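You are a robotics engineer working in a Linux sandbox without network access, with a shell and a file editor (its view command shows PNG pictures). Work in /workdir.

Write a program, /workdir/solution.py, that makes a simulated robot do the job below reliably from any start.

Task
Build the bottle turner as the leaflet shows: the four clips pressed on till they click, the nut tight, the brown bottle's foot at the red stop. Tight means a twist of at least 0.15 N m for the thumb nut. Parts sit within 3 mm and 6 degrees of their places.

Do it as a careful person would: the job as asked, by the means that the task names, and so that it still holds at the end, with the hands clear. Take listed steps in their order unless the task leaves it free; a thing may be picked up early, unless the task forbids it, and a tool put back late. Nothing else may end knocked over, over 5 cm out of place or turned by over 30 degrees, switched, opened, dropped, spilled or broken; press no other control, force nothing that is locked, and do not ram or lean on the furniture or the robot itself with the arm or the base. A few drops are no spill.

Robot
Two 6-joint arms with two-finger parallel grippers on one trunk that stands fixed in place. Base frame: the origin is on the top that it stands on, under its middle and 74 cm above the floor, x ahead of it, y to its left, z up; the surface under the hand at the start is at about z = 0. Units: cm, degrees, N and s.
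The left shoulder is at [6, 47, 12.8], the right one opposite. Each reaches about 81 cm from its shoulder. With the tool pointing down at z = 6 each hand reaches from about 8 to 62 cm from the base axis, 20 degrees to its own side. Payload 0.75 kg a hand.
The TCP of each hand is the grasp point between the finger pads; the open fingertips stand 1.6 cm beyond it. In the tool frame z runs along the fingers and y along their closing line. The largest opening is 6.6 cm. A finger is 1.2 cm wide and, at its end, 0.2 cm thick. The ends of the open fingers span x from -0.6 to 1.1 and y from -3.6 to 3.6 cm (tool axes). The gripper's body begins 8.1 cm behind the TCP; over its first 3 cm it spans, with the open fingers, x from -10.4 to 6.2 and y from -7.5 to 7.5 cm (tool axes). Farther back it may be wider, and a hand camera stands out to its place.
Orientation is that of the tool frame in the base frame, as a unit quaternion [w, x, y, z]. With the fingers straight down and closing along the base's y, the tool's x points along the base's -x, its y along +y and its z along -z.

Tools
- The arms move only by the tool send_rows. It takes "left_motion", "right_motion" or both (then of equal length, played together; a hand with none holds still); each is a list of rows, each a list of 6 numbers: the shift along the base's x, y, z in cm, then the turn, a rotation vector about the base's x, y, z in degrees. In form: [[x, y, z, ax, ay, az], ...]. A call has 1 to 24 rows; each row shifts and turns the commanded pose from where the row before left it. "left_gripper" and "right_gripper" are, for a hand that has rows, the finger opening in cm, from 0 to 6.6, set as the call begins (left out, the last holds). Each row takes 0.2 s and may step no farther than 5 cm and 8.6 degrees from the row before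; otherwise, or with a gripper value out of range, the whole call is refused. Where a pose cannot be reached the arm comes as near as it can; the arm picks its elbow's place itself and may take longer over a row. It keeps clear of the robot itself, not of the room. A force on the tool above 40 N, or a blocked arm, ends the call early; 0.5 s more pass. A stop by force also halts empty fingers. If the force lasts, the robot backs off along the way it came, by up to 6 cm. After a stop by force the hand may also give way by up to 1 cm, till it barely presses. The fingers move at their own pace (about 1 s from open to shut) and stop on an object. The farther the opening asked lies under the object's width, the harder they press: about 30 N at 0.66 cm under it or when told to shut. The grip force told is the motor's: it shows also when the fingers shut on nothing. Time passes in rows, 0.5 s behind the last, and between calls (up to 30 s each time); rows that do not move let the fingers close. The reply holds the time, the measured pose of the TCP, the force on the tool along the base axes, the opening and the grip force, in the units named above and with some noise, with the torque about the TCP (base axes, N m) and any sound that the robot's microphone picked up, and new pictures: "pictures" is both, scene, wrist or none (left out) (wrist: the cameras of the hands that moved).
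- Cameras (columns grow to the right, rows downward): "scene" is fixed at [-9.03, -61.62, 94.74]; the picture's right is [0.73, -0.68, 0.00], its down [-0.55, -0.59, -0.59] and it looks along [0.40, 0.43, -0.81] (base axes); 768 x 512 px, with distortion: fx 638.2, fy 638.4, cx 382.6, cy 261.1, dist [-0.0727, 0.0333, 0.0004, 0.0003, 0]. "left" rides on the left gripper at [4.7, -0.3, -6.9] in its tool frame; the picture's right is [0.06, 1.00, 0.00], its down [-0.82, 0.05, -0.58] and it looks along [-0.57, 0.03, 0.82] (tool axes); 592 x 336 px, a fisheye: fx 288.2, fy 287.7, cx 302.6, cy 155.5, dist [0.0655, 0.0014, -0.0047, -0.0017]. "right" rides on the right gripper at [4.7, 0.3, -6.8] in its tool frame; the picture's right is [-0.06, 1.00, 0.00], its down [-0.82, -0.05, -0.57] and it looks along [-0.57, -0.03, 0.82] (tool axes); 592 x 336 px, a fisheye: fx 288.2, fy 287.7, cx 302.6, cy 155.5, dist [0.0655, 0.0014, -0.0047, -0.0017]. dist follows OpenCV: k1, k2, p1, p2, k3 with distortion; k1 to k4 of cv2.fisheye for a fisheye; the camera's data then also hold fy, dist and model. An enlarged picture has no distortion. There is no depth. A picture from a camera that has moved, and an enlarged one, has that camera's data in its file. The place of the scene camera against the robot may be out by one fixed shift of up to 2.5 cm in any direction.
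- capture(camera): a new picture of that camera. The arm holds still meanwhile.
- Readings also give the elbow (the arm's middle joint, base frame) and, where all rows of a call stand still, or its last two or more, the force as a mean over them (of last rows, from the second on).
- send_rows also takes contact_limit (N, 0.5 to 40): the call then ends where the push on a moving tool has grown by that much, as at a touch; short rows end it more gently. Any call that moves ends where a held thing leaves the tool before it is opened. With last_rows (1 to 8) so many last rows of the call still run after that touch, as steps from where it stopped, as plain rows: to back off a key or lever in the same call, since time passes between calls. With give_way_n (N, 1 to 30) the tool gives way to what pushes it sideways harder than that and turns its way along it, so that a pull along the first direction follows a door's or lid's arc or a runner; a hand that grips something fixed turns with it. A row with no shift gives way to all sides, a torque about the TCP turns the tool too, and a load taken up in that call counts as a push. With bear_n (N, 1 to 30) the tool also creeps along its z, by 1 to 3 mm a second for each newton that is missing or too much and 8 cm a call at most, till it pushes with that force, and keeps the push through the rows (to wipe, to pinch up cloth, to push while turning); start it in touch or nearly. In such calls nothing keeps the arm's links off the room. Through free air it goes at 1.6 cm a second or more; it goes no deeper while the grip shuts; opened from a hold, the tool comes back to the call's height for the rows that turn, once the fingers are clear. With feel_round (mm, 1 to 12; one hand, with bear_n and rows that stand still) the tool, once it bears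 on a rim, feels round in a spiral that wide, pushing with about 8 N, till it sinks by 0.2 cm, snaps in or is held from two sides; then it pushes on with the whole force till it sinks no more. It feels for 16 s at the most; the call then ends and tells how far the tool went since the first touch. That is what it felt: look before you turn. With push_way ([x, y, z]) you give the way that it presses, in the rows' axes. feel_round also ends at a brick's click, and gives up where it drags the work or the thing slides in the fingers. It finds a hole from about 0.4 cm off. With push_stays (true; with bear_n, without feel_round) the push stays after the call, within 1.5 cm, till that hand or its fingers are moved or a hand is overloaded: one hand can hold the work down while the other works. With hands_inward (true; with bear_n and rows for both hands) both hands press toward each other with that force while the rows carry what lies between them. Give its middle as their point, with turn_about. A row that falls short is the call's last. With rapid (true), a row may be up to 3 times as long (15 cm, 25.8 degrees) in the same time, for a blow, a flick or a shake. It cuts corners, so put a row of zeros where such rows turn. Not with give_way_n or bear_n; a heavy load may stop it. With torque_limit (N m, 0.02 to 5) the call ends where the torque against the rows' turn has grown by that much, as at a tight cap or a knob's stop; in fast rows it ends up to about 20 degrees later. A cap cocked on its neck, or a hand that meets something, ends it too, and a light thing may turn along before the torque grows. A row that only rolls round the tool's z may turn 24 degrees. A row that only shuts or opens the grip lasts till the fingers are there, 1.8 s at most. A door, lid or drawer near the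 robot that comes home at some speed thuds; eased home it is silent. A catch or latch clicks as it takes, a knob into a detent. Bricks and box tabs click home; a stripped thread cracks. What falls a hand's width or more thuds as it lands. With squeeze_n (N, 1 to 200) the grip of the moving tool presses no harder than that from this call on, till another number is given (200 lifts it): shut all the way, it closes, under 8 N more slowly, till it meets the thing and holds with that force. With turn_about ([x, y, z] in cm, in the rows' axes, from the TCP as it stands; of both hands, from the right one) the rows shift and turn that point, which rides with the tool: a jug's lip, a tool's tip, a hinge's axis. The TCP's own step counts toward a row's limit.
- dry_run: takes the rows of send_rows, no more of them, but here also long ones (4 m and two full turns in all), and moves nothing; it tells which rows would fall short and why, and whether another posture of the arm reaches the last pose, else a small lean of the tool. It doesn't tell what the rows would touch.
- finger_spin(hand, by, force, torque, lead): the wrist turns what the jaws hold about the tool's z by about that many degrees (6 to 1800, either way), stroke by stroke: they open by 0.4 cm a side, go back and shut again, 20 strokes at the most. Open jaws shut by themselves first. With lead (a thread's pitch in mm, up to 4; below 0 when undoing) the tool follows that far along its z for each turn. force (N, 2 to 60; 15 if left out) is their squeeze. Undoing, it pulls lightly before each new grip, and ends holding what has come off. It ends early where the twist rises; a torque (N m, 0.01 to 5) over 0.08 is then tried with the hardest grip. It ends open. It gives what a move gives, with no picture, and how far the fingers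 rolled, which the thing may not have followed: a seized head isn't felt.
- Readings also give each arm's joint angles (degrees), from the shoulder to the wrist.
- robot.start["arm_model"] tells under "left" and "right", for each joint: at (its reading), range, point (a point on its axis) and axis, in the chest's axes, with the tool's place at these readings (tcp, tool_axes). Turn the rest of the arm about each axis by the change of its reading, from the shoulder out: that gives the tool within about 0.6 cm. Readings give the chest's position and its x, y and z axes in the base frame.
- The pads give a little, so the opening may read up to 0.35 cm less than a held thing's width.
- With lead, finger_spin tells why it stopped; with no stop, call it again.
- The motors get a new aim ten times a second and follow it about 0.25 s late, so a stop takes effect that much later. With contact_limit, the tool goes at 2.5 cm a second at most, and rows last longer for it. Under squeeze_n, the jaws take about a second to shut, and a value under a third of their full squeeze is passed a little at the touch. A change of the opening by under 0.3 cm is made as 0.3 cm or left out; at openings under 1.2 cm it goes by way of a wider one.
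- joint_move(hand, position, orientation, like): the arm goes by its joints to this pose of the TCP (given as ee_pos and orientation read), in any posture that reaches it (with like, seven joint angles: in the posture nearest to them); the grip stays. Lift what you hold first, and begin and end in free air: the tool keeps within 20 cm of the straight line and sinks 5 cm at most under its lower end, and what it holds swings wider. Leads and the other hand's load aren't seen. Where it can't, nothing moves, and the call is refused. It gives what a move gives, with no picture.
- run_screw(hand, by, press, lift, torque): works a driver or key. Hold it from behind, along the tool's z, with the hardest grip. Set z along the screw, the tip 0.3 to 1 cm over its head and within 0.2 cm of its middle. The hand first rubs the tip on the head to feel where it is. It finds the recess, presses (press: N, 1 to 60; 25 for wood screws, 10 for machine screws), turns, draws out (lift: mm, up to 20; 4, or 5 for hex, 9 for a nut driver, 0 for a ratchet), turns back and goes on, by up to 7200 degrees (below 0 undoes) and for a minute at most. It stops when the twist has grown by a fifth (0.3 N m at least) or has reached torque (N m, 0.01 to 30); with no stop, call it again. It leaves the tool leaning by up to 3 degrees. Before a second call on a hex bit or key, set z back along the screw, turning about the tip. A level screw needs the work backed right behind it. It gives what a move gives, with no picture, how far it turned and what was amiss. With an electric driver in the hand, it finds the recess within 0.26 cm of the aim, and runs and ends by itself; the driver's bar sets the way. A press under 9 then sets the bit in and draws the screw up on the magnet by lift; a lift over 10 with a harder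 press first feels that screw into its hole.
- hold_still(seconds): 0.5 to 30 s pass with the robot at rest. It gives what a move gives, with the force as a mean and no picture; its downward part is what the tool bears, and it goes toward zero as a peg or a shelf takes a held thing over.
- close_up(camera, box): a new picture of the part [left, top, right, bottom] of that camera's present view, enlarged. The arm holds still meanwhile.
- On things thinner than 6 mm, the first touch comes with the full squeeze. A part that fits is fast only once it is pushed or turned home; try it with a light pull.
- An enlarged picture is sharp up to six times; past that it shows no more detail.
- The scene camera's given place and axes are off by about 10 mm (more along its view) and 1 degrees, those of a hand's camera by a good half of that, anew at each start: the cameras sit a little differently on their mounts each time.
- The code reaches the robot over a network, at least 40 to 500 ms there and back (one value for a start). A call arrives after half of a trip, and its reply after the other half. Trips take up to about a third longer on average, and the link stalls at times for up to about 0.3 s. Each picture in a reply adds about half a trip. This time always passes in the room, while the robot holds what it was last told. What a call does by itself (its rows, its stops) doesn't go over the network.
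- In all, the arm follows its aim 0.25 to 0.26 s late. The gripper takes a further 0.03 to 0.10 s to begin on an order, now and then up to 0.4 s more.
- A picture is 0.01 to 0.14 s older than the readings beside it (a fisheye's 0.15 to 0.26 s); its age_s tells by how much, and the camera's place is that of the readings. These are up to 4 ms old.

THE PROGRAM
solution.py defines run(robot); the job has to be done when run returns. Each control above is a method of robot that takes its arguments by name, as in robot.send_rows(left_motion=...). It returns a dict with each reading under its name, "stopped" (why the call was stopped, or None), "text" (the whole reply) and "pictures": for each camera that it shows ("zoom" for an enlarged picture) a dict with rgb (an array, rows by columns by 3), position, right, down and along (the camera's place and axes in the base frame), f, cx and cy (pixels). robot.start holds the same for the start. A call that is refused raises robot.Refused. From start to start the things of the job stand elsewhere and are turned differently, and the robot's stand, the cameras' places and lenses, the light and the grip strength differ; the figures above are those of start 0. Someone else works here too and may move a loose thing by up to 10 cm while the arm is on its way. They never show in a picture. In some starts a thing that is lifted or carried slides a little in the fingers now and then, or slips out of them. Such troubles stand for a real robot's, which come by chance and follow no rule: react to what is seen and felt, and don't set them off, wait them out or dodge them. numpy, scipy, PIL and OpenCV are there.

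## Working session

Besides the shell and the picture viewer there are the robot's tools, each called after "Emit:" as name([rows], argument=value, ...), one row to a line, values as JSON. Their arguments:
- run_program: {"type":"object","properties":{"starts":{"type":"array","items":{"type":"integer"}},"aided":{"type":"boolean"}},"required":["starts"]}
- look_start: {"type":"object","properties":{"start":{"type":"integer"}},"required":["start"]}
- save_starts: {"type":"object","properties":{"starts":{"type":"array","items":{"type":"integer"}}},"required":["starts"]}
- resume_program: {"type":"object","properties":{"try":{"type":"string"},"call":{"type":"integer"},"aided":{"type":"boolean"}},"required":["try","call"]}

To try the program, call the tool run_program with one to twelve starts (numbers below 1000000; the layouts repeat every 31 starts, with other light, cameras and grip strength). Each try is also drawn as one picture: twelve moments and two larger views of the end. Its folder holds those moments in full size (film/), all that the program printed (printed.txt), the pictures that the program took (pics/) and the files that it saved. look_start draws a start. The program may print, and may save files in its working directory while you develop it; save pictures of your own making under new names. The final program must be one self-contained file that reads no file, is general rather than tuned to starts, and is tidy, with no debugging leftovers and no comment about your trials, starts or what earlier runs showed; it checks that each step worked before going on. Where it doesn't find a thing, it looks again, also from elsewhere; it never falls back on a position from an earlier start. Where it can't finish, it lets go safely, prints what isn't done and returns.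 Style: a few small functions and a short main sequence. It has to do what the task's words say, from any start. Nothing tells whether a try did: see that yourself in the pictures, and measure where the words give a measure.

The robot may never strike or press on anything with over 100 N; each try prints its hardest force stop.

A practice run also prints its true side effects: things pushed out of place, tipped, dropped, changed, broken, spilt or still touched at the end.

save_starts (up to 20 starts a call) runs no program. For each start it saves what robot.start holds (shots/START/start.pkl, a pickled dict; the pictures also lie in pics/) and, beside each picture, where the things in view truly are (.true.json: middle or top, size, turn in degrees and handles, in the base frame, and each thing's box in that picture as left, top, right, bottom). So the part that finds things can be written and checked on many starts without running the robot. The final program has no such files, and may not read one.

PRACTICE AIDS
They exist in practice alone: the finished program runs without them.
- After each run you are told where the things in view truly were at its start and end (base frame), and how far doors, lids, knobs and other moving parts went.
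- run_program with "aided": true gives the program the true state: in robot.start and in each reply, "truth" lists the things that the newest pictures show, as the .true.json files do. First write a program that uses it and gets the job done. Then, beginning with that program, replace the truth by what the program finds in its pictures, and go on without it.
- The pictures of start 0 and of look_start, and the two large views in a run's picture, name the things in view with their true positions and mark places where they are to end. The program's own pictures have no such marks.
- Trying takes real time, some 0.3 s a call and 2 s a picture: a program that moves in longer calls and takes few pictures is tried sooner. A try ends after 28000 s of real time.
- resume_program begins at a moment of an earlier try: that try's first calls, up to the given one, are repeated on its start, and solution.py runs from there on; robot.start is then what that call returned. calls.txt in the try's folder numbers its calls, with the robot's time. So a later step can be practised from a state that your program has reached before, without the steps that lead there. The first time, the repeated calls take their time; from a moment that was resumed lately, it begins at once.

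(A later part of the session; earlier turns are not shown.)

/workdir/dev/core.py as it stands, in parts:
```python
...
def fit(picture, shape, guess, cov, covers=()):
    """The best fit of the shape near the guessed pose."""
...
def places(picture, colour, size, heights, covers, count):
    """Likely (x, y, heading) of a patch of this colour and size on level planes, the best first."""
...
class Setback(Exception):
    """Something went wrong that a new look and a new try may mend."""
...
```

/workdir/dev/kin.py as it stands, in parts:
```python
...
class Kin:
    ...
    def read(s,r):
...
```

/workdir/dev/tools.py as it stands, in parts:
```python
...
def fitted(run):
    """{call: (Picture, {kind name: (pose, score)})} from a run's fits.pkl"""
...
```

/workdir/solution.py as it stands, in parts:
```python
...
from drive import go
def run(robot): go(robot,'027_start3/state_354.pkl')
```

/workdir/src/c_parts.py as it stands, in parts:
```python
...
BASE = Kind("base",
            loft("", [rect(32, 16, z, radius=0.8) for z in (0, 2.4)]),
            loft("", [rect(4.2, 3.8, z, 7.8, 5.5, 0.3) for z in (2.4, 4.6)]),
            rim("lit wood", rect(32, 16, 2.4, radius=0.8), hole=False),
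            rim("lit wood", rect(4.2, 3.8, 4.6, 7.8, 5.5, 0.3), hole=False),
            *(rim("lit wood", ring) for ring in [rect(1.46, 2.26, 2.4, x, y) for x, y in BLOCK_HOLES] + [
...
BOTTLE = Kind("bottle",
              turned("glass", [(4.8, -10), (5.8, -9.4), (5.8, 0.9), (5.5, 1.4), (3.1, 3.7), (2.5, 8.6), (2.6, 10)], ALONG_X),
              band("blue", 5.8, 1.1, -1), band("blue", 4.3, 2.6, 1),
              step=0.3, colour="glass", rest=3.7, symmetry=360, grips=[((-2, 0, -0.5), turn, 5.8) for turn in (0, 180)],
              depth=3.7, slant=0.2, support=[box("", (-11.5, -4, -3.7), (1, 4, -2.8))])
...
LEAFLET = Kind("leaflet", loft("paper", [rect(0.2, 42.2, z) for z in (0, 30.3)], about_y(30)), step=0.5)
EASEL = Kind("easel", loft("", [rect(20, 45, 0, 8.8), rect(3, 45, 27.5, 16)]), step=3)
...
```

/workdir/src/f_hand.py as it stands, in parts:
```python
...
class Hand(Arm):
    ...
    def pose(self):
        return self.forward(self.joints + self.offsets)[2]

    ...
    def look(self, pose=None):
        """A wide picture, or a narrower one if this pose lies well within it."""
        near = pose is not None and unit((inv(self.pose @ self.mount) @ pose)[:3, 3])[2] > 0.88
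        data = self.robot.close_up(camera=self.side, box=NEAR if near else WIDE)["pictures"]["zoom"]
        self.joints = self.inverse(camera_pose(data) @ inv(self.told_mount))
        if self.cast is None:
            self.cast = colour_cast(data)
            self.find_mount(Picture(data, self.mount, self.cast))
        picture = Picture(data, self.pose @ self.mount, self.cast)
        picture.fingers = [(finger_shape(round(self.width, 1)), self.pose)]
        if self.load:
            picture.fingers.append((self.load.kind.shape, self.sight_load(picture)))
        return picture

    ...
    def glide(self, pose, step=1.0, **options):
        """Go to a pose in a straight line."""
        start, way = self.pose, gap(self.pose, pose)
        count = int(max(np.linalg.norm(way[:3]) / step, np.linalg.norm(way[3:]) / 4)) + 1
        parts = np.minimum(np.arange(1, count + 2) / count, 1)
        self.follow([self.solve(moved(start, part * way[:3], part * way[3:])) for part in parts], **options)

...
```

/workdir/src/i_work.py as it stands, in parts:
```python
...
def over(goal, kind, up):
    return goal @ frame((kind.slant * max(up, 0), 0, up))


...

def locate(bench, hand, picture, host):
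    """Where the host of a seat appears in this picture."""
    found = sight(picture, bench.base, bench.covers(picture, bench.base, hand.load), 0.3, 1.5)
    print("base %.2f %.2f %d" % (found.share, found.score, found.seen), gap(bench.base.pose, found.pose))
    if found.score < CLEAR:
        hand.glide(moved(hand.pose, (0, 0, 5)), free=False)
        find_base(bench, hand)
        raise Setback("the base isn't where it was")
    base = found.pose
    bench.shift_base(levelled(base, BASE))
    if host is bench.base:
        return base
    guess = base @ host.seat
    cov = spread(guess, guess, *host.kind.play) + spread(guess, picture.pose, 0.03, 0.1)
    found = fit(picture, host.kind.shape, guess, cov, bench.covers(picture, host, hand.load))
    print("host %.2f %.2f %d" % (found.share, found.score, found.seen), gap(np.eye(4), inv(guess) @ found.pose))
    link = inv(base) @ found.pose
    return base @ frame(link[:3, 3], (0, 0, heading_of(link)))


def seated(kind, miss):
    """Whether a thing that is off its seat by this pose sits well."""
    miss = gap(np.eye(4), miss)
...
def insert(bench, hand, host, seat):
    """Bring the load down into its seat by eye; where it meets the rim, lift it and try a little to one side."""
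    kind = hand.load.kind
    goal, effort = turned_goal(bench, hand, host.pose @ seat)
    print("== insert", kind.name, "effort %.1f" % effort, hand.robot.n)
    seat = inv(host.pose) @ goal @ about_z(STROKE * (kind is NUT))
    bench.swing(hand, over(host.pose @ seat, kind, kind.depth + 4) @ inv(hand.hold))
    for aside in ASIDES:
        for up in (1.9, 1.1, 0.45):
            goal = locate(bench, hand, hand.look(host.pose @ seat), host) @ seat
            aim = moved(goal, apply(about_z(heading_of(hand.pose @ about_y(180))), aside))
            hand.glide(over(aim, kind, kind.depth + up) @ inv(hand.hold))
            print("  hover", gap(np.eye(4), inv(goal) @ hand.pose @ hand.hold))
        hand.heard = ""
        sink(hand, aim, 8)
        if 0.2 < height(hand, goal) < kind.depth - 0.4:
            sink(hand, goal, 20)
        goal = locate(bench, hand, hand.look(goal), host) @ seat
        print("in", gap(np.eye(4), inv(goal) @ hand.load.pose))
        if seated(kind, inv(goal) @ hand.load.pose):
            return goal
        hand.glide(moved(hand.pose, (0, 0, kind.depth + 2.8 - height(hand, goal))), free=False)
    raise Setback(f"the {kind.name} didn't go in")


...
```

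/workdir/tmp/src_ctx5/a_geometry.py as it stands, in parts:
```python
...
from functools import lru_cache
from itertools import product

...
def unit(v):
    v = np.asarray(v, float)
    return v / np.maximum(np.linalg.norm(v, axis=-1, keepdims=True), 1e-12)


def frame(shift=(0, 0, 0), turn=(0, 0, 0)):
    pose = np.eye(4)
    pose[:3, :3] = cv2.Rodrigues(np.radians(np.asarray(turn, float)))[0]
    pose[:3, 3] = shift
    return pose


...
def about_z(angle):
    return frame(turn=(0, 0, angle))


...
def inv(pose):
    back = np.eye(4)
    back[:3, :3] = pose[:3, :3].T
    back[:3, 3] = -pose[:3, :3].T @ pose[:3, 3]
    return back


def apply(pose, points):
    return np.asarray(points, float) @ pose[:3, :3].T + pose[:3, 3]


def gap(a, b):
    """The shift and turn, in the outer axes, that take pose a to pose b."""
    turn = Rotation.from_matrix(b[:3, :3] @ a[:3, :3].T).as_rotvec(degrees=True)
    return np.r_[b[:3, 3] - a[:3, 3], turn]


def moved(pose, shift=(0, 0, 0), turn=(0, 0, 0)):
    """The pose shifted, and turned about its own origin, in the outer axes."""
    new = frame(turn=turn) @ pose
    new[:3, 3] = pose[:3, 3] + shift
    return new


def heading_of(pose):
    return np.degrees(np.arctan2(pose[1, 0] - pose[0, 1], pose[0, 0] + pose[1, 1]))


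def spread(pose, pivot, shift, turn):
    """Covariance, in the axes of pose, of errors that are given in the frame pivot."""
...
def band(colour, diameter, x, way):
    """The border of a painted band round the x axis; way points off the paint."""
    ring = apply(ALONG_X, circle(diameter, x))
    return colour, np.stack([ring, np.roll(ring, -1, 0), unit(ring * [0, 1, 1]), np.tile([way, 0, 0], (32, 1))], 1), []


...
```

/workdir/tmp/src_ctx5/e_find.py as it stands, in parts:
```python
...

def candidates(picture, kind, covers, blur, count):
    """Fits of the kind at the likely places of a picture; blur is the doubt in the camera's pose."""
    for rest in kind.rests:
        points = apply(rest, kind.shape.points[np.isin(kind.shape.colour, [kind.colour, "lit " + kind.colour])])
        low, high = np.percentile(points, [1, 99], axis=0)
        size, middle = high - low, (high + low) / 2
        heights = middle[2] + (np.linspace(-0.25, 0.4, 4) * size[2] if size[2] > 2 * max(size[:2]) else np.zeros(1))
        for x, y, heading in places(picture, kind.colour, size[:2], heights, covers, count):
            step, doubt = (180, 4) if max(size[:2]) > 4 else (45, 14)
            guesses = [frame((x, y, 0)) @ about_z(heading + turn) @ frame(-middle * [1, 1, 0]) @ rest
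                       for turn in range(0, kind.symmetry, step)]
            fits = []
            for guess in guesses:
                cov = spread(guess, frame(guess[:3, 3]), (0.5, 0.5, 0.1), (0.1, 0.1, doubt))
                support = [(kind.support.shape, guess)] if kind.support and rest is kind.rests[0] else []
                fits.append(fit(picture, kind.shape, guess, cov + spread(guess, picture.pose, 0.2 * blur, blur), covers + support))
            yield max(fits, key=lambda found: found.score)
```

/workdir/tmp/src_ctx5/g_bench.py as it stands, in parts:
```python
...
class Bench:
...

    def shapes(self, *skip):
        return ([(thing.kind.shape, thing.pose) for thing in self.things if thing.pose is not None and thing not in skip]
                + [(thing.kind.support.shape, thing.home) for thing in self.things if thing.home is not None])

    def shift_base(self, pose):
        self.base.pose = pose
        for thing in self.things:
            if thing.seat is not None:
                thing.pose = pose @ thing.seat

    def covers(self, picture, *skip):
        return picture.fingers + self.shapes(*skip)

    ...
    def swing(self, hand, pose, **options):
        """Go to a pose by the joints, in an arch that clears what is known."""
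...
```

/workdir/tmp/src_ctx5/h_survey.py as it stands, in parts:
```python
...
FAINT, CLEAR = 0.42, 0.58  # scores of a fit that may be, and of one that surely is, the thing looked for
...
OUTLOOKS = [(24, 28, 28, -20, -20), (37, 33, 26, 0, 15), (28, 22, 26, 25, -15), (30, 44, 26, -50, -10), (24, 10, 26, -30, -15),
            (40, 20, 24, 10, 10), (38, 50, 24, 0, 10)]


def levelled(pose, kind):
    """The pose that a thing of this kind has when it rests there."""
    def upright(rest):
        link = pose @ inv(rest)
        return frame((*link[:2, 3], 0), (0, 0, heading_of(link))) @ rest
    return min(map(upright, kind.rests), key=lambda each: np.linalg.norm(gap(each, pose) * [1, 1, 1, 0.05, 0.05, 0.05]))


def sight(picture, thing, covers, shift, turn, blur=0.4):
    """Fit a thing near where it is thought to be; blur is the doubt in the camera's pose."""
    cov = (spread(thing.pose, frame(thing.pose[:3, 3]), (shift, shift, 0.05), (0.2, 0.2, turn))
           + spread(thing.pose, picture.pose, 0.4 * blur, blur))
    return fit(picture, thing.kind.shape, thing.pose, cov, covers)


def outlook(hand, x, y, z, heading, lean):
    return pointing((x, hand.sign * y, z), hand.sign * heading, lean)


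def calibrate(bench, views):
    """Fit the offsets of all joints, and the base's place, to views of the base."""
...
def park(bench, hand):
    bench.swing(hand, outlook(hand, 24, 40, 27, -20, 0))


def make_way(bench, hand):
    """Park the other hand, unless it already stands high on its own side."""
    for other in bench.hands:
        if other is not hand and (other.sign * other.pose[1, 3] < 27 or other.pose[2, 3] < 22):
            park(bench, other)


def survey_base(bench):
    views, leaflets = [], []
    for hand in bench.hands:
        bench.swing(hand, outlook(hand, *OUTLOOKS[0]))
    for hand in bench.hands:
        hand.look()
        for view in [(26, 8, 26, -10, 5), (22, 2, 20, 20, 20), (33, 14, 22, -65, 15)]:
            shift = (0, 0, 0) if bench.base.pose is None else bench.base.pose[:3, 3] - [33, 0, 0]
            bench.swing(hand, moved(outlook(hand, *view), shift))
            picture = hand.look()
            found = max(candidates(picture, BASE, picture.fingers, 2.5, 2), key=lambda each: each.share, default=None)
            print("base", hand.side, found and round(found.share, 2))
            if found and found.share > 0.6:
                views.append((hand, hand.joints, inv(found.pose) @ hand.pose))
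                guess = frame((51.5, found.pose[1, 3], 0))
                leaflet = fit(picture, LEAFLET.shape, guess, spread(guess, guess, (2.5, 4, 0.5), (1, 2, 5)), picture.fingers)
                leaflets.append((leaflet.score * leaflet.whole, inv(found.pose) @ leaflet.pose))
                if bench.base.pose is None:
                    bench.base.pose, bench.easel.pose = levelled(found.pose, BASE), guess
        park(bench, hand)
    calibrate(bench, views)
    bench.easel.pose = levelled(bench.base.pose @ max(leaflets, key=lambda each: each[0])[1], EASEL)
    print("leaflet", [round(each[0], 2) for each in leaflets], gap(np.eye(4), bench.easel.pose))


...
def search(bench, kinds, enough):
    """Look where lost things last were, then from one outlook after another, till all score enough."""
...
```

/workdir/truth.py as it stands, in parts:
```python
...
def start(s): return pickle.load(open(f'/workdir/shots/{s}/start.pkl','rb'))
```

```bash
cd /workdir; cat > dev/ed.py <<'E'
def rd(f): return open('/workdir/src/'+f).read()
def wr(f,s): open('/workdir/src/'+f,'w').write(s)
def sub(f,a,b):
    s=rd(f); assert s.count(a)==1,(f,a,s.count(a)); wr(f,s.replace(a,b))
def fn(f,name,new):
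    """replace a top-level function or a method by new text"""
    import re
    s=rd(f); m=re.search(r'^( *)(def|class) %s\b'%name,s,re.M); assert m,name; ind=m.group(1)
    e=re.search(r'\n+(?=^ {0,%d}\S)'%len(ind),s[m.end():],re.M); end=m.end()+e.start() if e else len(s.rstrip('\n'))
    wr(f,s[:m.start()]+new.strip('\n')+s[end:] if new else s[:m.start()]+s[end:].lstrip('\n'))
E
cd dev; python3 - <<'E'
from ed import *
sub('c_parts.py','[(4.8, -10), (5.8, -9.4), (5.8, 0.9), (5.5, 1.4), (3.1, 3.7), (2.5, 8.6), (2.6, 10)]','[(4.8, -10), (5.8, -9.35), (5.8, 0.65), (5.5, 1.3), (2.9, 3.6), (2.5, 8.6), (2.6, 10)]')
sub('c_parts.py','band("blue", 5.8, 1.1, -1), band("blue", 4.3, 2.6, 1)','band("blue", 5.55, 1.2, -1), band("blue", 4.05, 2.54, 1)')
sub('f_hand.py','''        """A wide picture, or a narrower one if this pose lies well within it."""
        near = pose is not None and unit((inv(self.pose @ self.mount) @ pose)[:3, 3])[2] > 0.88
''','''        """A wide picture, or a narrower one if this pose lies well within it and no big load fills it."""
        near = (pose is not None and unit((inv(self.pose @ self.mount) @ pose)[:3, 3])[2] > 0.88
                and not (self.load and self.width > 4))
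''')
fn('e_find.py','candidates','''
def candidates(picture, kind, covers, blur, count, riders=()):
    """Fits of the kind at the likely places of a picture; blur is the doubt in the camera's pose, riders sit on the thing."""
    for rest in kind.rests:
        points = apply(rest, kind.shape.points[np.isin(kind.shape.colour, [kind.colour, "lit " + kind.colour])])
        low, high = np.percentile(points, [1, 99], axis=0)
        size, middle = high - low, (high + low) / 2
        heights = middle[2] + (np.linspace(-0.25, 0.4, 4) * size[2] if size[2] > 2 * max(size[:2]) else np.zeros(1))
        for x, y, heading in places(picture, kind.colour, size[:2], heights, covers, count):
            step, doubt = (180, 4) if max(size[:2]) > 4 else (45, 14)
            guesses = [frame((x, y, 0)) @ about_z(heading + turn) @ frame(-middle * [1, 1, 0]) @ rest
                       for turn in range(0, kind.symmetry, step)]
            fits = []
            for guess in guesses:
                cov = spread(guess, frame(guess[:3, 3]), (0.5, 0.5, 0.1), (0.1, 0.1, doubt))
                own = [(kind.support.shape, guess)] if kind.support and rest is kind.rests[0] else []
                own += [(rider.kind.shape, guess @ rider.seat) for rider in riders]
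                fits.append(fit(picture, kind.shape, guess, cov + spread(guess, picture.pose, 0.2 * blur, blur), covers + own))
            yield max(fits, key=lambda found: found.score)
''')
sub('g_bench.py','''    def shapes(self''','''    def fitted(self):
        return [thing for thing in self.things if thing.seat is not None]

    def shapes(self''')
sub('g_bench.py','''        for thing in self.things:
            if thing.seat is not None:
                thing.pose = pose @ thing.seat''','''        for thing in self.fitted():
            thing.pose = pose @ thing.seat''')
sub('h_survey.py','''(38, 50, 24, 0, 10)]
''','''(38, 50, 24, 0, 10)]
BASE_OUTLOOKS = [(26, 8, 26, -10, 5), (22, 2, 22, 20, 20), (33, 14, 22, -65, 15), (24, 0, 30, 0, 0), (28, -8, 28, -20, 15),
                 (26, 18, 30, -40, 0)]
''')
fn('h_survey.py','survey_base','''
def base_sightings(bench, hand, blur):
    """Look for the base from one outlook after another; gives each picture that shows it, and its pose there."""
    for view in BASE_OUTLOOKS:
        shift = (0, 0, 0) if bench.base.pose is None else bench.base.pose[:3, 3] - [33, 0, 0]
        bench.swing(hand, moved(outlook(hand, *view), shift))
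        picture = hand.look()
        found = max(candidates(picture, BASE, picture.fingers, blur, 3, bench.fitted()),
                    key=lambda each: each.share * (each.seen > 300), default=None)
        print("base?", hand.side, found and (round(found.share, 2), round(found.seen), gap(np.eye(4), found.pose)))
        if found and found.share > 0.7 and found.seen > 300:
            yield picture, found.pose


def survey_base(bench):
    """Find the base and the leaflet behind it, and calibrate both arms on the base."""
    views, leaflets = [], []
    for hand in bench.hands:
        bench.swing(hand, outlook(hand, *OUTLOOKS[0]))
    for hand in bench.hands:
        hand.look()
        for picture, base in islice(base_sightings(bench, hand, 2.5), 3):
            views.append((hand, hand.joints, inv(base) @ hand.pose))
            guess = frame((51.5, base[1, 3], 0))
            leaflet = fit(picture, LEAFLET.shape, guess, spread(guess, guess, (2.5, 4, 0.5), (1, 2, 5)), picture.fingers)
            leaflets.append((leaflet.score * leaflet.whole, inv(base) @ leaflet.pose))
            if bench.base.pose is None:
                bench.base.pose, bench.easel.pose = levelled(base, BASE), guess
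        park(bench, hand)
    if len({view[0] for view in views}) < 2:
        raise Setback("the base isn't found")
    calibrate(bench, views)
    bench.easel.pose = levelled(bench.base.pose @ max(leaflets, key=lambda each: each[0])[1], EASEL)
    print("leaflet", [round(each[0], 2) for each in leaflets], gap(np.eye(4), bench.easel.pose))
''')
fn('h_survey.py','find_base','''
def find_base(bench):
    """Look for the base anew, with a hand that is free."""
    hand = min(bench.hands, key=lambda each: 100 * bool(each.load) + abs(each.pose[1, 3]))
    make_way(bench, hand)
    for _, base in islice(base_sightings(bench, hand, 0.5), 1):
        bench.shift_base(levelled(base, BASE))
    park(bench, hand)
''')
sub('a_geometry.py','import product','import islice, product')
fn('i_work.py','locate','''
def locate(bench, hand, picture, host):
    """Where the host of a seat appears in this picture; as last seen, if the load hides the base."""
    found = sight(picture, bench.base, bench.covers(picture, bench.base, hand.load), 0.3, 1.5)
    print("base %.2f %.2f %d" % (found.share, found.score, found.seen), gap(bench.base.pose, found.pose))
    if found.seen < 200 and hand.load:
        return host.pose
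    if found.score < CLEAR:
        hand.glide(moved(hand.pose, (0, 0, 5)), free=False)
        find_base(bench)
        raise Setback("the base isn't where it was")
    base = found.pose
    bench.shift_base(levelled(base, BASE))
    if host is bench.base:
        return base
    guess = base @ host.seat
    cov = spread(guess, guess, *host.kind.play) + spread(guess, picture.pose, 0.03, 0.1)
    found = fit(picture, host.kind.shape, guess, cov, bench.covers(picture, host, hand.load))
    print("host %.2f %.2f %d" % (found.share, found.score, found.seen), gap(np.eye(4), inv(guess) @ found.pose))
    link = inv(base) @ found.pose
    return base @ frame(link[:3, 3], (0, 0, heading_of(link)))
''')
sub('i_work.py','''    bench.swing(hand, over(host.pose @ seat, kind, kind.depth + 4) @ inv(hand.hold))
''','''    if kind is BOTTLE:
        bench.swing(hand, over(host.pose @ seat, kind, kind.depth + 4) @ frame((0, -9, 0)) @ inv(hand.hold))
        locate(bench, hand, hand.look(), host)
    bench.swing(hand, over(host.pose @ seat, kind, kind.depth + 4) @ inv(hand.hold))
''')
E
cd ..; python3 build.py; sed -i 's#027_start3/state_354#028_start3/state_386#' solution.py
```

```text
(no output)
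```

Emit:
resume_program(try="028_start3", call=386, aided=true)

```text
start 3: the program ran to its end; ended at 1269 s after 482 calls; force stops 0; side effects: none; picture: runs/029_start3/film.png
truly, at the start (base frame, cm): turner base middle [31.5, 2.6, 2.3], turned -102.0 degrees; bearing block middle [30.1, 50.1, 2.5], turned -117.0 degrees; bearing block middle [29.2, 42.6, 2.5], turned -73.0 degrees; bearing block middle [30.5, 24.2, 2.5], turned -90.0 degrees; bearing block middle [29.0, 28.6, 2.5], turned -86.0 degrees; roller middle [41.5, 41.3, 2.3], turned -113.0 degrees; roller middle [47.4, 38.8, 2.3], turned -113.0 degrees; small brown bottle middle [44.1, -35.2, 3.7], turned -82.0 degrees; stop peg middle [34.6, -24.4, 4.7], turned 83.0 degrees; hopper post middle [33.7, -31.0, 7.2], turned -97.0 degrees; hopper arm middle [21.3, -36.8, 0.6], turned -167.0 degrees; sand hopper middle [32.7, -38.7, 3.7], turned 83.0 degrees; catch pan middle [23.7, -22.0, 1.5], turned -84.0 degrees; bearing clip middle [14.7, 33.6, 0.7], turned -108.0 degrees; bearing clip middle [29.3, 32.9, 0.7], turned -118.0 degrees; bearing clip middle [24.2, 37.7, 0.7], turned -93.0 degrees
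truly, at the end (base frame, cm): turner base middle [31.5, 2.6, 2.3], turned -102.0 degrees; bearing block middle [29.8, 16.7, 3.7], turned -103.0 degrees; bearing block middle [26.2, 0.3, 3.8], turned -102.0 degrees; bearing block middle [31.5, -0.9, 3.8], turned -102.0 degrees; roller middle [33.3, 7.2, 5.4], turned 78.0 degrees; roller middle [27.8, 8.3, 5.4], turned 77.0 degrees; small brown bottle middle [29.5, 2.7, 8.6], turned -102.0 degrees; stop peg middle [31.8, 13.8, 5.4], turned 157.0 degrees; hopper post middle [35.2, -6.1, 7.9], turned -102.0 degrees; hopper arm middle [31.3, -5.2, 13.3], turned -104.0 degrees; sand hopper middle [27.7, -4.3, 14.5], turned 128.0 degrees; catch pan middle [27.4, -6.7, 2.7], turned -102.0 degrees; bearing clip middle [31.6, -0.9, 6.1], turned 79.0 degrees; bearing clip middle [35.0, 15.6, 6.0], turned -101.0 degrees; bearing clip middle [26.0, 0.3, 6.1], turned -102.0 degrees; bearing clip middle [29.8, 16.7, 6.0], turned -103.0 degrees
```

```bash
cd /workdir; cut -c1-170 runs/029_start3/out.txt | head -190
```

```text
== SAVED 386 15 mount 628.8 628.8
== take bottle right cost 0.3 lean 12 5.8 [ 43.93 -35.22   3.7 ] 628.8 386
see 0.85 0.80 976 [-0.1   0.01  0.06  0.29 -0.   -0.25]
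  settle 1 [ 0.04 -0.01  0.12]
see 0.81 0.82 1107 [ 0.02 -0.03  0.01 -0.22  0.02 -0.06]
  settle 1 [0.09 0.03 0.12]
  settle 1 [ 0.   -0.04  0.03]
grip 5.7 [ 0.03 -0.01 -0.04 -0.12 -0.06 -0.29]
== insert bottle effort 0.1 395
held 0.71 0.71 1017 [ 0.    0.01 -0.04 -0.07  0.24  0.38] 
base 1.00 1.00 227 [-0.03  0.01 -0.01 -0.    0.02  0.06]
held 0.79 0.79 1016 [-0.01  0.    0.    0.09 -0.02  0.04] 
base 0.96 0.97 273 [-0.04 -0.1   0.   -0.05  0.04 -0.04]
  hover [ 1.11  0.07  5.62 -0.12  0.08 -0.21]
held 0.78 0.78 1016 [ 0.   -0.   -0.   -0.04  0.02 -0.02] 
base 1.00 1.00 259 [ 0.01 -0.    0.    0.   -0.01 -0.04]
  hover [ 1.02 -0.01  4.74 -0.2   0.02 -0.13]
held 0.77 0.77 1016 [-0.    0.    0.   -0.09  0.01  0.02] 
base 1.00 1.00 297 [ 0.01  0.    0.    0.01 -0.01 -0.04]
  hover [ 0.69 -0.05  4.34  0.08  0.46  0.09]
  sink 0 [ 0.94 -0.05  3.78 -0.08 -0.3   0.23] [-0.3, -0.7, 1.9]  
  sink 0 [0.72 0.   3.43 0.02 0.05 0.01] [-3.8, -5.6, -0.8]  
  sink 0 [ 0.73  0.01  2.95  0.03 -0.12 -0.02] [1.5, 2.0, 1.7]  
  sink 0 [ 0.51  0.03  2.25 -0.02  0.21 -0.02] [1.3, 1.1, 2.3]  
  sink 0 [ 0.31  0.06  1.59 -0.01  0.05  0.02] [-4.4, -7.8, -0.7]  
  sink 0 [ 0.18  0.04  0.88  0.04  0.15 -0.08] [1.2, 1.3, 3.4]  
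  sink 0 [ 0.21  0.02  0.34 -0.15 -0.29  0.06] [-6.3, -12.8, -3.5]  
  sink 0 [-0.02  0.07  0.02  0.03  0.15 -0.  ] [1.8, 2.7, 2.8]  
  sink 0 [-0.07  0.1  -0.2   0.1   0.24  0.02] [4.0, 4.9, 7.6]  
  sink 0 [-0.09  0.12 -0.25  0.17  0.33  0.02] [5.2, 5.9, 10.3]  
  sink 4 [-0.11  0.12 -0.3   0.24  0.42  0.02] [5.9, 7.6, 14.1]  
  sink 8 [-0.08  0.07 -0.34  0.25  0.42  0.19] [5.3, 7.2, 15.3]  
held 0.65 0.65 1013 [-0.   -0.   -0.02 -0.07  0.55  0.02] 
base 0.70 0.83 380 [-0.12 -0.1   0.1  -0.16  0.04 -0.12]
in [-0.13  0.1  -0.4   0.21  0.05  0.23]
held 0.80 0.80 1015 [-0.    0.    0.01  0.05 -0.34 -0.  ] 
base 1.00 1.00 242 [ 0.06 -0.01  0.04  0.   -0.05  0.2 ]
  hover [ 1.1   0.1   5.32 -0.07 -0.12  0.32]
held 0.77 0.77 1015 [ 0.   -0.   -0.   -0.09  0.03  0.01] 
base 1.00 1.00 273 [ 0.01 -0.    0.01 -0.01 -0.01 -0.05]
  hover [ 0.94  0.02  4.79 -0.25 -0.2  -0.14]
held 0.78 0.78 1014 [-0.    0.    0.   -0.03  0.01  0.01] 
base 1.00 1.00 282 [ 0.   -0.   -0.01 -0.    0.01  0.  ]
  hover [ 0.8   0.16  4.17  0.17  0.17 -0.1 ]
  sink 0 [ 0.81 -0.04  4.01  0.2   0.02 -0.09] [1.3, -0.1, 1.8]  
  sink 0 [ 0.74 -0.11  3.82  0.27  0.12 -0.07] [1.4, 1.4, 3.6]  
  sink 0 [ 0.67 -0.06  3.5   0.12 -0.07 -0.04] [-0.5, 0.1, 0.9]  
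  sink 0 [ 0.67 -0.05  3.14  0.19  0.02  0.  ] [1.7, 2.8, 1.6]  
  sink 0 [ 0.62 -0.05  2.93  0.12 -0.07  0.02] [-5.2, -11.2, -2.8]  
  sink 0 [ 0.54 -0.02  2.39  0.15  0.18 -0.07] [1.2, 1.3, 2.6]  
  sink 0 [ 0.45 -0.02  1.89  0.18 -0.13 -0.05] [-6.5, -14.5, -2.9]  
  sink 0 [ 0.36  0.01  1.43  0.23 -0.04 -0.17] [0.5, 2.3, 2.3]  
  sink 0 [ 0.2  -0.02  1.    0.14  0.03 -0.12] [0.0, 2.3, 2.6]  
  sink 0 [ 0.19 -0.01  0.87  0.14  0.03 -0.11] [0.8, 0.7, 2.5]  
  sink 4 [ 0.26 -0.01  0.24  0.03 -0.47 -0.06] [0.5, 1.7, 2.1]  
  sink 0 [ 0.09  0.02  0.11  0.15 -0.13 -0.05] [0.1, 1.5, 3.5]  
  sink 4 [ 0.14  0.15 -0.22  0.31 -0.12  0.13] [2.9, 5.3, 9.1]  
  sink 0 [ 0.08  0.12 -0.29  0.38  0.13  0.31] [3.8, 4.3, 9.6]  
  sink 4 [ 0.07  0.12 -0.29  0.38  0.13  0.31] [-1.0, -3.8, 6.3]  
  sink 8 [ 0.06  0.12 -0.32  0.53  0.16  0.14] [2.7, 3.1, 12.7]  
held 0.65 0.65 1012 [-0.   -0.   -0.01 -0.05  0.37  0.01] 
base 0.70 0.83 375 [-0.08 -0.05  0.12 -0.08 -0.01 -0.14]
in [ 0.05  0.13 -0.43  0.55 -0.17  0.31]
held 0.79 0.79 1013 [ 0.    0.    0.    0.04 -0.1   0.03] 
base 1.00 1.00 215 [ 0.05 -0.01  0.03 -0.   -0.04  0.17]
  hover [ 1.02 -0.19  5.55  0.09 -0.35 -0.24]
held 0.78 0.78 1013 [-0.    0.    0.    0.08  0.01 -0.02] 
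base 1.00 0.99 265 [ 0.03 -0.01  0.03 -0.01 -0.03  0.02]
  hover [ 0.88  0.14  5.    0.19  0.21 -0.09]
held 0.79 0.79 1013 [ 0.    0.   -0.    0.03  0.01 -0.01] 
base 1.00 1.00 275 [-0.01 -0.01 -0.04 -0.02  0.03 -0.06]
  hover [ 0.69  0.01  4.27 -0.09  0.35 -0.07]
  sink 0 [ 0.8   0.01  3.97 -0.13 -0.06 -0.06] [-3.3, -6.5, -1.1]  
  sink 0 [ 0.75 -0.01  3.66 -0.2   0.01  0.14] [0.6, 2.1, 2.4]  
  sink 0 [ 0.71 -0.02  3.32 -0.21  0.01  0.18] [1.4, 2.0, 2.4]  
  sink 0 [ 0.68 -0.02  3.01 -0.07  0.19  0.22] [1.2, 1.0, 1.5]  
  sink 0 [ 0.53  0.01  2.33 -0.21 -0.15  0.1 ] [-6.8, -13.2, -3.4]  
  sink 0 [ 0.32  0.01  1.74 -0.23  0.02  0.23] [0.7, 2.0, 2.4]  
  sink 0 [ 0.18  0.02  1.12 -0.22 -0.15  0.2 ] [0.9, 2.5, 2.4]  
  sink 0 [ 0.06  0.    0.47 -0.17 -0.05  0.1 ] [2.1, 2.0, 1.5]  
  sink 0 [ 0.06  0.    0.23 -0.18 -0.05  0.13] [2.1, 1.2, 1.8]  
  sink 0 [ 0.01  0.01  0.04 -0.12  0.05  0.05] [1.4, 2.0, 3.0]  
  sink 0 [-0.03  0.02  0.   -0.14  0.21  0.07] [0.9, 1.7, 4.4]  
  sink 4 [-0.03  0.1  -0.16  0.09  0.32  0.07] [-1.4, -6.6, 4.7]  
  sink 0 [-0.03  0.13 -0.18  0.1   0.31  0.23] [3.0, 1.3, 5.8]  
  sink 4 [-0.04  0.13 -0.2   0.19  0.25  0.22] [0.6, -0.5, 7.5]  
  sink 8 [-0.01  0.12 -0.3   0.29  0.17  0.31] [4.4, 5.6, 13.6]  
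held 0.64 0.64 994 [-0.   -0.   -0.01 -0.02  0.38 -0.03] 
base 0.70 0.83 380 [-0.1  -0.01  0.1  -0.06  0.   -0.12]
in [-0.1   0.14 -0.41  0.3  -0.18  0.4 ]
held 0.79 0.80 1011 [-0.    0.    0.01  0.06 -0.19  0.  ] 
base 1.00 1.00 235 [ 0.07 -0.01  0.02  0.   -0.04  0.16]
  hover [ 1.25  0.    5.48 -0.21 -0.23  0.13]
held 0.78 0.78 1011 [ 0.01  0.   -0.   -0.07  0.04  0.02] 
base 0.99 0.98 344 [0.03 0.21 0.03 0.12 0.02 0.03]
  hover [ 1.05  0.14  4.99  0.27  0.12 -0.32]
held 0.79 0.78 1011 [-0.    0.   -0.   -0.02 -0.    0.02] 
base 1.00 1.00 278 [ 0.03 -0.    0.03  0.01 -0.03 -0.11]
  hover [ 0.88  0.16  4.3   0.2   0.21 -0.01]
  sink 0 [ 0.82  0.01  3.73 -0.21  0.08 -0.06] [2.8, 2.9, 2.2]  
  sink 0 [ 0.73  0.02  3.3  -0.33 -0.27  0.06] [-7.1, -14.0, -3.3]  
  sink 0 [ 0.59  0.05  2.77 -0.17  0.18 -0.13] [0.9, 2.9, 1.9]  
  sink 0 [ 0.49  0.05  2.07 -0.21  0.35 -0.13] [0.9, 1.2, 2.8]  
  sink 0 [ 0.32  0.08  1.45 -0.17  0.18  0.15] [-4.2, -8.9, -2.0]  
  sink 0 [ 0.21 -0.05  0.79 -0.17  0.19  0.22] [-0.5, -2.0, 0.6]  
  sink 0 [ 0.11 -0.06  0.41 -0.22 -0.06  0.24] [-7.1, -14.6, -3.4]  
  sink 0 [ 0.1  -0.04  0.17 -0.25  0.09  0.28] [1.9, 1.1, 3.5]  
  sink 0 [ 0.09 -0.05  0.08 -0.25  0.1   0.29] [-2.2, -6.9, 0.7]  
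  sink 4 [ 0.04  0.11 -0.18 -0.02  0.05  0.12] [-1.3, -4.3, 4.2]  
  sink 0 [-0.02  0.15 -0.29  0.1   0.38  0.14] [4.5, 5.6, 10.9]  
  sink 4 [-0.04  0.14 -0.33  0.26  0.42  0.19] [3.7, 4.4, 10.6]  
  sink 8 [ 0.    0.12 -0.38  0.1   0.39  0.22] [0.5, -3.1, 8.5]  
held 0.65 0.65 991 [-0.01 -0.   -0.02  0.06  0.61 -0.03] 
base 0.72 0.84 363 [-0.11 -0.18  0.12 -0.21  0.05 -0.15]
in [ 0.05  0.11 -0.41  0.27 -0.07  0.3 ]
held 0.80 0.80 993 [ 0.    0.    0.01 -0.03 -0.32 -0.01] 
base 1.00 1.00 238 [ 0.06 -0.01  0.02 -0.01 -0.04  0.2 ]
  hover [ 1.14 -0.11  5.44 -0.31 -0.06  0.36]
held 0.78 0.78 992 [-0.    0.    0.    0.07  0.01  0.02] 
base 1.00 1.00 265 [ 0.04 -0.01  0.01  0.   -0.02 -0.01]
  hover [ 1.01 -0.15  4.75 -0.3  -0.05 -0.25]
held 0.78 0.78 992 [ 0.   -0.   -0.    0.03  0.02 -0.03] 
base 1.00 1.00 284 [-0.04  0.   -0.04 -0.01  0.04  0.02]
  hover [ 0.7  -0.05  4.57 -0.06  0.72 -0.29]
  sink 0 [ 1.11 -0.08  3.86  0.13 -0.59  0.15] [-4.7, -9.7, -3.5]  
  sink 0 [ 0.75  0.04  3.61  0.19  0.08 -0.07] [-2.9, -4.3, -0.1]  
  sink 0 [ 0.69  0.06  3.35  0.17  0.24 -0.03] [1.1, 1.8, 3.1]  
  sink 0 [ 0.61 -0.11  3.12  0.14  0.    0.14] [-2.4, -5.8, -0.1]  
  sink 0 [ 0.65 -0.05  2.53  0.18  0.09  0.05] [0.5, 3.0, 1.8]  
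  sink 0 [ 0.46 -0.01  1.8   0.25  0.02 -0.06] [-4.3, -8.8, -1.3]  
  sink 0 [ 0.26  0.04  1.18  0.16 -0.06 -0.1 ] [-3.0, -7.4, -0.7]  
  sink 0 [ 0.21  0.04  0.51  0.2   0.04 -0.19] [1.9, 1.6, 2.7]  
  sink 0 [ 0.13  0.    0.27  0.2   0.04 -0.17] [-2.1, -5.5, 0.1]  
  sink 0 [ 0.06  0.05  0.15  0.18  0.2  -0.15] [-4.6, -9.9, -0.4]  
  sink 4 [ 0.01  0.19 -0.06  0.32  0.22 -0.25] [-1.9, -4.5, 4.6]  
  sink 0 [-0.02  0.17 -0.08  0.43  0.29  0.09] [3.9, 2.8, 7.5]  
  sink 4 [-0.    0.24 -0.26  0.6   0.31  0.26] [1.6, 0.5, 7.5]  
  sink 0 [ 0.    0.23 -0.25  0.62  0.15  0.24] [1.4, -0.4, 5.0]  
  sink 4 [ 0.    0.23 -0.27  0.53  0.22  0.26] [2.0, 0.7, 9.8]  
  sink 8 [-0.01  0.24 -0.34  0.6   0.31  0.27] [5.7, 6.5, 16.6]  
held 0.66 0.66 990 [ 0.   -0.   -0.02  0.    0.47  0.02] 
base 0.71 0.83 378 [-0.17 -0.07  0.2  -0.12  0.   -0.24]
in [-0.03  0.2  -0.55  0.6  -0.07  0.42]
held 0.80 0.80 990 [-0.    0.    0.01  0.06 -0.09 -0.01] 
base 1.00 1.00 231 [ 0.13 -0.04 -0.01 -0.06 -0.05  0.28]
  hover [ 1.12  0.01  5.44  0.18 -0.28 -0.15]
held 0.78 0.78 990 [-0.    0.    0.    0.09 -0.   -0.01] 
base 1.00 1.00 263 [ 0.04 -0.    0.02  0.01 -0.03 -0.1 ]
  hover [ 1.07  0.2   4.7  -0.26  0.06  0.01]
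held 0.79 0.78 990 [ 0.   -0.   -0.   -0.02  0.02 -0.01] 
base 1.00 1.00 296 [-0.01  0.    0.02 -0.01 -0.    0.  ]
  hover [ 0.9   0.02  4.23  0.19 -0.11  0.1 ]
  sink 0 [ 0.74  0.06  3.75 -0.26  0.07  0.1 ] [-4.3, -6.6, -2.8]  
  sink 0 [ 0.68  0.03  3.41 -0.33 -0.02  0.14] [-0.5, -1.2, 0.9]  
  sink 0 [ 0.56  0.11  3.12 -0.26 -0.09 -0.02] [0.5, 1.2, 1.5]  
  sink 0 [ 0.51  0.17  2.76 -0.05  0.18  0.02] [9.6, 18.1, -1.0]  
  sink 0 [ 0.4   0.13  1.99 -0.    0.29  0.01] [1.6, 1.1, 2.6]  
  sink 0 [ 0.28  0.14  1.22 -0.03  0.29 -0.08] [1.0, 1.8, 2.0]  
  sink 0 [ 0.22  0.13  0.32 -0.2  -0.31  0.08] [-4.3, -10.0, -1.3]  
  sink 0 [-0.09  0.04 -0.   -0.02  0.3   0.18] [0.6, -1.0, 2.3]  
  sink 0 [-0.12  0.05 -0.04  0.05  0.39  0.18] [-0.1, 0.3, 4.5]  
  sink 4 [-0.07  0.04 -0.27  0.11  0.32  0.03] [2.3, 4.3, 8.7]  
  sink 0 [-0.06  0.05 -0.28  0.06  0.23  0.2 ] [-3.8, -7.4, 3.1]  
  sink 4 [-0.07  0.05 -0.29  0.06  0.23  0.2 ] [0.1, -1.0, 7.9]  
  sink 8 [-0.09  0.01 -0.33  0.06  0.23  0.2 ] [3.2, 6.8, 14.9]  
held 0.67 0.67 988 [ 0.   -0.   -0.02 -0.    0.37  0.03] 
base 0.74 0.85 370 [-0.05  0.08  0.1  -0.04 -0.03 -0.06]
in [ 0.06  0.12 -0.4   0.09 -0.05  0.23]
held 0.80 0.81 988 [-0.    0.    0.01 -0.03 -0.14 -0.02] 
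base 1.00 1.00 238 [ 0.05 -0.01  0.01  0.01 -0.03  0.1 ]
  hover [ 0.88  0.07  5.63 -0.08  0.1  -0.15]
held 0.81 0.81 989 [ 0.    0.   -0.    0.03  0.02  0.02] 
base 1.00 1.00 263 [ 0.01 -0.    0.04 -0.01 -0.02 -0.04]
  hover [ 0.71  0.09  4.55 -0.1  -0.15  0.11]
held 0.77 0.77 988 [-0.   -0.    0.    0.05  0.01 -0.02] 
base 1.00 1.00 287 [ 0.02 -0.02 -0.09 -0.05  0.04  0.13]
  hover [0.55 0.08 4.07 0.14 0.08 0.04]
  sink 0 [ 0.74 -0.03  3.78  0.06  0.15  0.09] [1.4, 3.3, 2.6]  
  sink 0 [ 0.68 -0.05  3.56  0.14  0.08  0.09] [-0.6, -2.9, 0.5]  
  sink 0 [ 0.59 -0.03  3.4   0.05  0.15  0.11] [1.4, 1.7, 2.2]  
  sink 0 [ 0.56 -0.01  3.26  0.11  0.25  0.04] [0.6, 1.2, 2.7]  
  sink 4 [ 0.66 -0.04  2.46 -0.1  -0.76  0.11] [-0.6, -2.8, 0.0]  
  sink 0 [ 0.31  0.06  1.98 -0.03 -0.1   0.07] [1.6, 1.4, 2.8]  
  sink 0 [ 0.18  0.05  1.58  0.09  0.09 -0.06] [1.4, 1.0, 1.8]  
  sink 0 [ 0.15  0.07  1.15  0.07  0.1  -0.1 ] [2.0, 1.9, 2.2]  
  sink 0 [ 0.02 -0.02  0.75  0.08  0.1   0.02] [0.8, 0.9, 2.1]  
  sink 0 [ 0.03 -0.05  0.61  0.08  0.1   0.04] [0.5, 1.7, 1.6]  
  sink 4 [ 0.25 -0.    0.05 -0.05 -0.4  -0.06] [0.9, 1.3, 5.0]  
  sink 0 [ 0.04  0.05 -0.01  0.05  0.1   0.02] [0.0, -3.6, 3.2]  
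  sink 4 [ 0.    0.08 -0.13  0.21  0.27  0.11] [5.4, 6.0, 11.9]  
```

```bash
cd /workdir; grep -c "^in " runs/029_start3/out.txt; n=$(grep -n "SAVED" runs/029_start3/out.txt | sed -n 2p | cut -d: -f1); tail -n +$((n-4)) runs/029_start3/out.txt | grep -v "^base [01]\|^held" | cut -c1-175 | awk 'NR<62 || /stroke|JUDGE|real|==|^in|final/' | awk '!/stroke/ || ++k%3==1 || /torque/' ; tail -2 runs/029_start3/out.txt
```

```text
15
in [-0.03  0.01 -0.21  0.21 -0.11  0.46]
final 0.52 0.51 949 [ 0.41  0.14 -0.09 -0.97 -2.93 -1.13]
== SAVED 625 16 mount 628.8 860.6
== take hopper arm right cost 2.2 lean 24 3 [ 21.87 -40.71   0.6 ] 860.6 625
see 1.00 0.98 728 [ 0.06 -0.24 -0.02  0.06  0.01 -0.32]
  settle 1 [0.1  0.05 0.07]
see 1.00 0.98 815 [ 0.02 -0.04  0.01 -0.03  0.   -0.06]
  settle 1 [ 0.01  0.   -0.05]
  settle 1 [ 0.02 -0.   -0.04]
grip 2.88 [ 0.01  0.02  0.05 -0.08  0.22  0.  ]
== insert hopper arm effort 0.4 634
  hover [-0.13  0.05  4.24 -0.04  0.62 -0.13]
  hover [-0.02  0.11  2.95  0.13  0.1   0.14]
  hover [ 0.07 -0.02  2.42  0.09  0.02  0.05]
  sink 0 [-0.04 -0.02  2.11  0.09  0.02  0.08] [1.1, 0.9, 4.4]  
  sink 0 [-0.09 -0.01  1.79 -0.02 -0.02 -0.25] [0.9, 0.5, 3.8]  
  sink 0 [-0.01  0.    1.57 -0.02 -0.05 -0.11] [6.8, 14.3, 0.8]  
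  sink 0 [-0.13 -0.    1.45 -0.06  0.25  0.1 ] [3.2, 7.3, 2.6]  
  sink 4 [ 0.01 -0.07  1.01 -0.23 -0.22  0.03] [0.8, 1.2, 7.9]  
  sink 0 [-0.14  0.21  0.99  0.64  0.23  0.15] [0.2, 3.2, 11.7]  
  sink 4 [-0.14  0.17  0.99  0.63  0.34  0.18] [3.9, 7.4, 10.4]  
  sink 8 [-0.    0.14  0.92  0.44  0.01 -0.02] [0.8, 2.5, 15.5]  
  sink 0 [-0.09  0.14  0.88  0.53  0.22  0.16] [0.9, 4.6, 10.5]  
  sink 4 [-0.07  0.14  0.85  0.41  0.25 -0.07] [-2.9, -3.3, 10.4]  
  sink 8 [-0.06  0.13  0.83  0.41  0.25 -0.06] [1.2, 2.6, 16.9]  
  sink 12 [ 0.06  0.01 -0.21 -0.43 -0.78 -0.09] [1.0, 0.4, 11.8]  
  sink 0 [-0.11  0.06 -0.21 -0.05 -0.   -0.13] [5.8, 9.7, 1.6]  
  sink 4 [-0.1   0.02 -0.18  0.04  0.38 -0.16] [5.7, 7.3, 2.6]  
  sink 8 [-0.08  0.08 -0.24  0.17  0.25 -0.06] [0.3, 1.1, 15.9]  
  sink 12 [-0.05  0.09 -0.28  0.28  0.3  -0.16] [3.6, 9.3, 25.3]  
  sink 16 [-0.01  0.05 -0.31  0.28  0.24  0.07] [5.1, 10.2, 30.7]  
  sink 20 [ 0.01  0.03 -0.31  0.28  0.24  0.07] [1.2, 4.3, 30.4]  
host 0.00 0.00 0 [0. 0. 0. 0. 0. 0.]
in [ 0.06 -0.1   0.11 14.32  0.21 -0.08]
host 0.00 0.00 0 [0. 0. 0. 0. 0. 0.]
  hover [ 0.05 -0.06  3.86 -0.03 -0.29  0.16]
host 0.00 0.00 0 [0. 0. 0. 0. 0. 0.]
  hover [-0.17  0.01  3.37  0.04  0.31 -0.17]
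host 0.00 0.00 0 [0. 0. 0. 0. 0. 0.]
  hover [-0.05 -0.02  2.63  0.04  0.16  0.17]
  sink 0 [-0.1  -0.02  2.2   0.04  0.2  -0.12] [-0.8, -0.2, 2.9]  
  sink 0 [-0.05  0.05  1.92 -0.18  0.05 -0.11] [3.1, 4.1, 1.9]  
  sink 0 [-0.07  0.07  1.7  -0.08  0.18 -0.06] [8.8, 14.0, 2.5]  
  sink 0 [-0.08  0.08  1.58 -0.1   0.29 -0.03] [8.6, 13.3, 2.0]  
  sink 4 [ 0.   -0.04  1.04 -0.06 -0.05  0.11] [5.8, 8.1, 8.6]  
  sink 0 [-0.11  0.1   0.89  0.22  0.59 -0.13] [2.9, 6.1, 16.3]  
  sink 0 [-0.1   0.15  0.87  0.46  0.51 -0.14] [1.1, 2.9, 11.2]  
  sink 4 [ 0.05  0.12  0.84  0.39  0.16 -0.18] [0.3, 0.7, 12.6]  
  sink 8 [ 0.04  0.05  0.71  0.29  0.03 -0.19] [1.9, 1.9, 17.0]  
  sink 0 [ 0.04  0.07  0.65  0.16  0.11 -0.06] [-3.5, -5.3, 6.8]  
  sink 4 [-0.06  0.11  0.61  0.23  0.46 -0.  ] [3.2, 4.4, 16.1]  
  sink 8 [ 0.1  -0.05 -0.2  -0.34 -0.63 -0.06] [1.8, 1.2, 10.9]  
  sink 0 [ 0.01 -0.01 -0.17  0.03  0.23 -0.06] [7.7, 12.6, 2.5]  
  sink 4 [-0.    0.01 -0.2   0.12  0.35 -0.03] [-2.6, -3.1, 12.0]  
  sink 8 [-0.01  0.04 -0.21  0.24  0.37 -0.03] [-3.8, -4.2, 14.6]  
  sink 12 [-0.01  0.04 -0.22  0.14  0.23  0.06] [3.5, 9.3, 27.6]  
  sink 16 [-0.01 -0.   -0.23  0.14  0.24 -0.05] [3.6, 6.1, 30.0]  
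  sink 20 [-0.   -0.03 -0.23  0.24  0.37 -0.02] [1.6, 4.6, 32.2]  
host 0.00 0.00 0 [0. 0. 0. 0. 0. 0.]
in [-0.03 -0.06  0.04  9.36  0.2  -0.13]
host 0.00 0.00 0 [0. 0. 0. 0. 0. 0.]
in [ 0.03  0.11 -0.05  0.41  0.41  0.12]
final 0.98 0.95 689 [ 0.   -0.11  0.06  6.8   0.39 -0.05]
== SAVED 706 17 mount 628.8 951.1
== take thumb nut right cost 0.4 lean 6 2.5 [ 36.15 -47.04   0.  ] 951.1 706
== insert thumb nut effort 0.1 715
in [-0.01  0.02 -0.15 -1.08 -0.25 -0.06]
  stroke [  0.12  -0.12   0.14  -0.05  -0.36 -59.81] 0.00 2.39  
final 0.61 0.67 227 [ 0.03 -0.08 -0.22  0.53 -1.01 -0.57]
== SAVED 732 18 tighten 628.8 992.8
== tighten cost 0.1 lean 6 732
  stroke [  0.18  -0.1    0.08  -0.04   0.05 -59.93] -0.04 2.33  
  stroke [ 0.27 -0.01  0.03 -0.21 -0.09 60.01] 0.09 3.6  
  stroke [  0.21  -0.24   0.02  -0.04  -0.25 -59.9 ] -0.03 2.33  
  stroke [ 0.21 -0.03  0.02 -0.1  -0.25 59.74] 0.01 3.56  
  stroke [  0.22  -0.16   0.06  -0.03  -0.3  -60.06] -0.02 2.33  
  stroke [ 0.11 -0.14 -0.01 -0.01 -0.03 60.05] 0.04 3.56  
  stroke [  0.18  -0.14  -0.04  -0.06  -0.   -59.64] 0.02 2.33  
  stroke [ 0.02 -0.16  0.03  0.02  0.03 60.14] -0.00 3.56  
  stroke [  0.18  -0.04  -0.     0.13  -0.09 -59.59] -0.00 2.33  
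  stroke [ 0.06 -0.13  0.01  0.02 -0.18 59.98] 0.03 3.56  
  stroke [  0.06  -0.13  -0.    -0.29   0.1  -52.78] -0.01 2.33 stopped in row 17 (right hand): the torque grew by the amount asked; t 
  stroke [ 0.04  0.    0.23 -0.46 -0.27 55.68] 0.10 2.33 stopped in row 3 (right hand): the torque grew by the amount asked; th 
== SAVED 833 19 mount 628.8 1217.5
== take hopper right cost 0.0 lean 6 5 [ 32.38 -38.83   0.5 ] 1217.5 833
== insert hopper effort 0.0 843
in [ 0.13  0.07 -0.21  0.17  0.38 -0.49]
final 0.74 0.80 468 [ 0.07 -0.06 -0.02  0.83 -0.05  0.27]
JUDGE(mm) 15 bloc -0,0,0 y-1 t0; bloc -0,-1,1 y0 t4; bloc 0,1,1 y0 t4; roll 1,2,0 y0 t151; roll 2,-2,0 y-1 t172; bott 3,0,-2 y0 t3 !!; peg -0,-0,0 t0; post -1,-1,0 y0 t1; arm 
real 538 s
JUDGE(mm) 15 bloc -0,0,0 y-1 t0; bloc -0,-1,1 y0 t4; bloc 0,1,1 y0 t4; roll 1,2,0 y0 t151; roll 2,-2,0 y-1 t172; bott 3,0,-2 y0 t3 !!; peg -0,-0,0 t0; post -1,-1,0 y0 t1; arm -1,-2,-1 y-2 t1; hopp -3,-3,-1 t1 !!; pan -1,-1,0 y0 t0; clip 0,2,0 y1 t4; clip -0,1,-0 y1 t1; clip -0,-3,0 y0 t4 !!; clip -0,0,-0 y-1 t0
real 538 s
```

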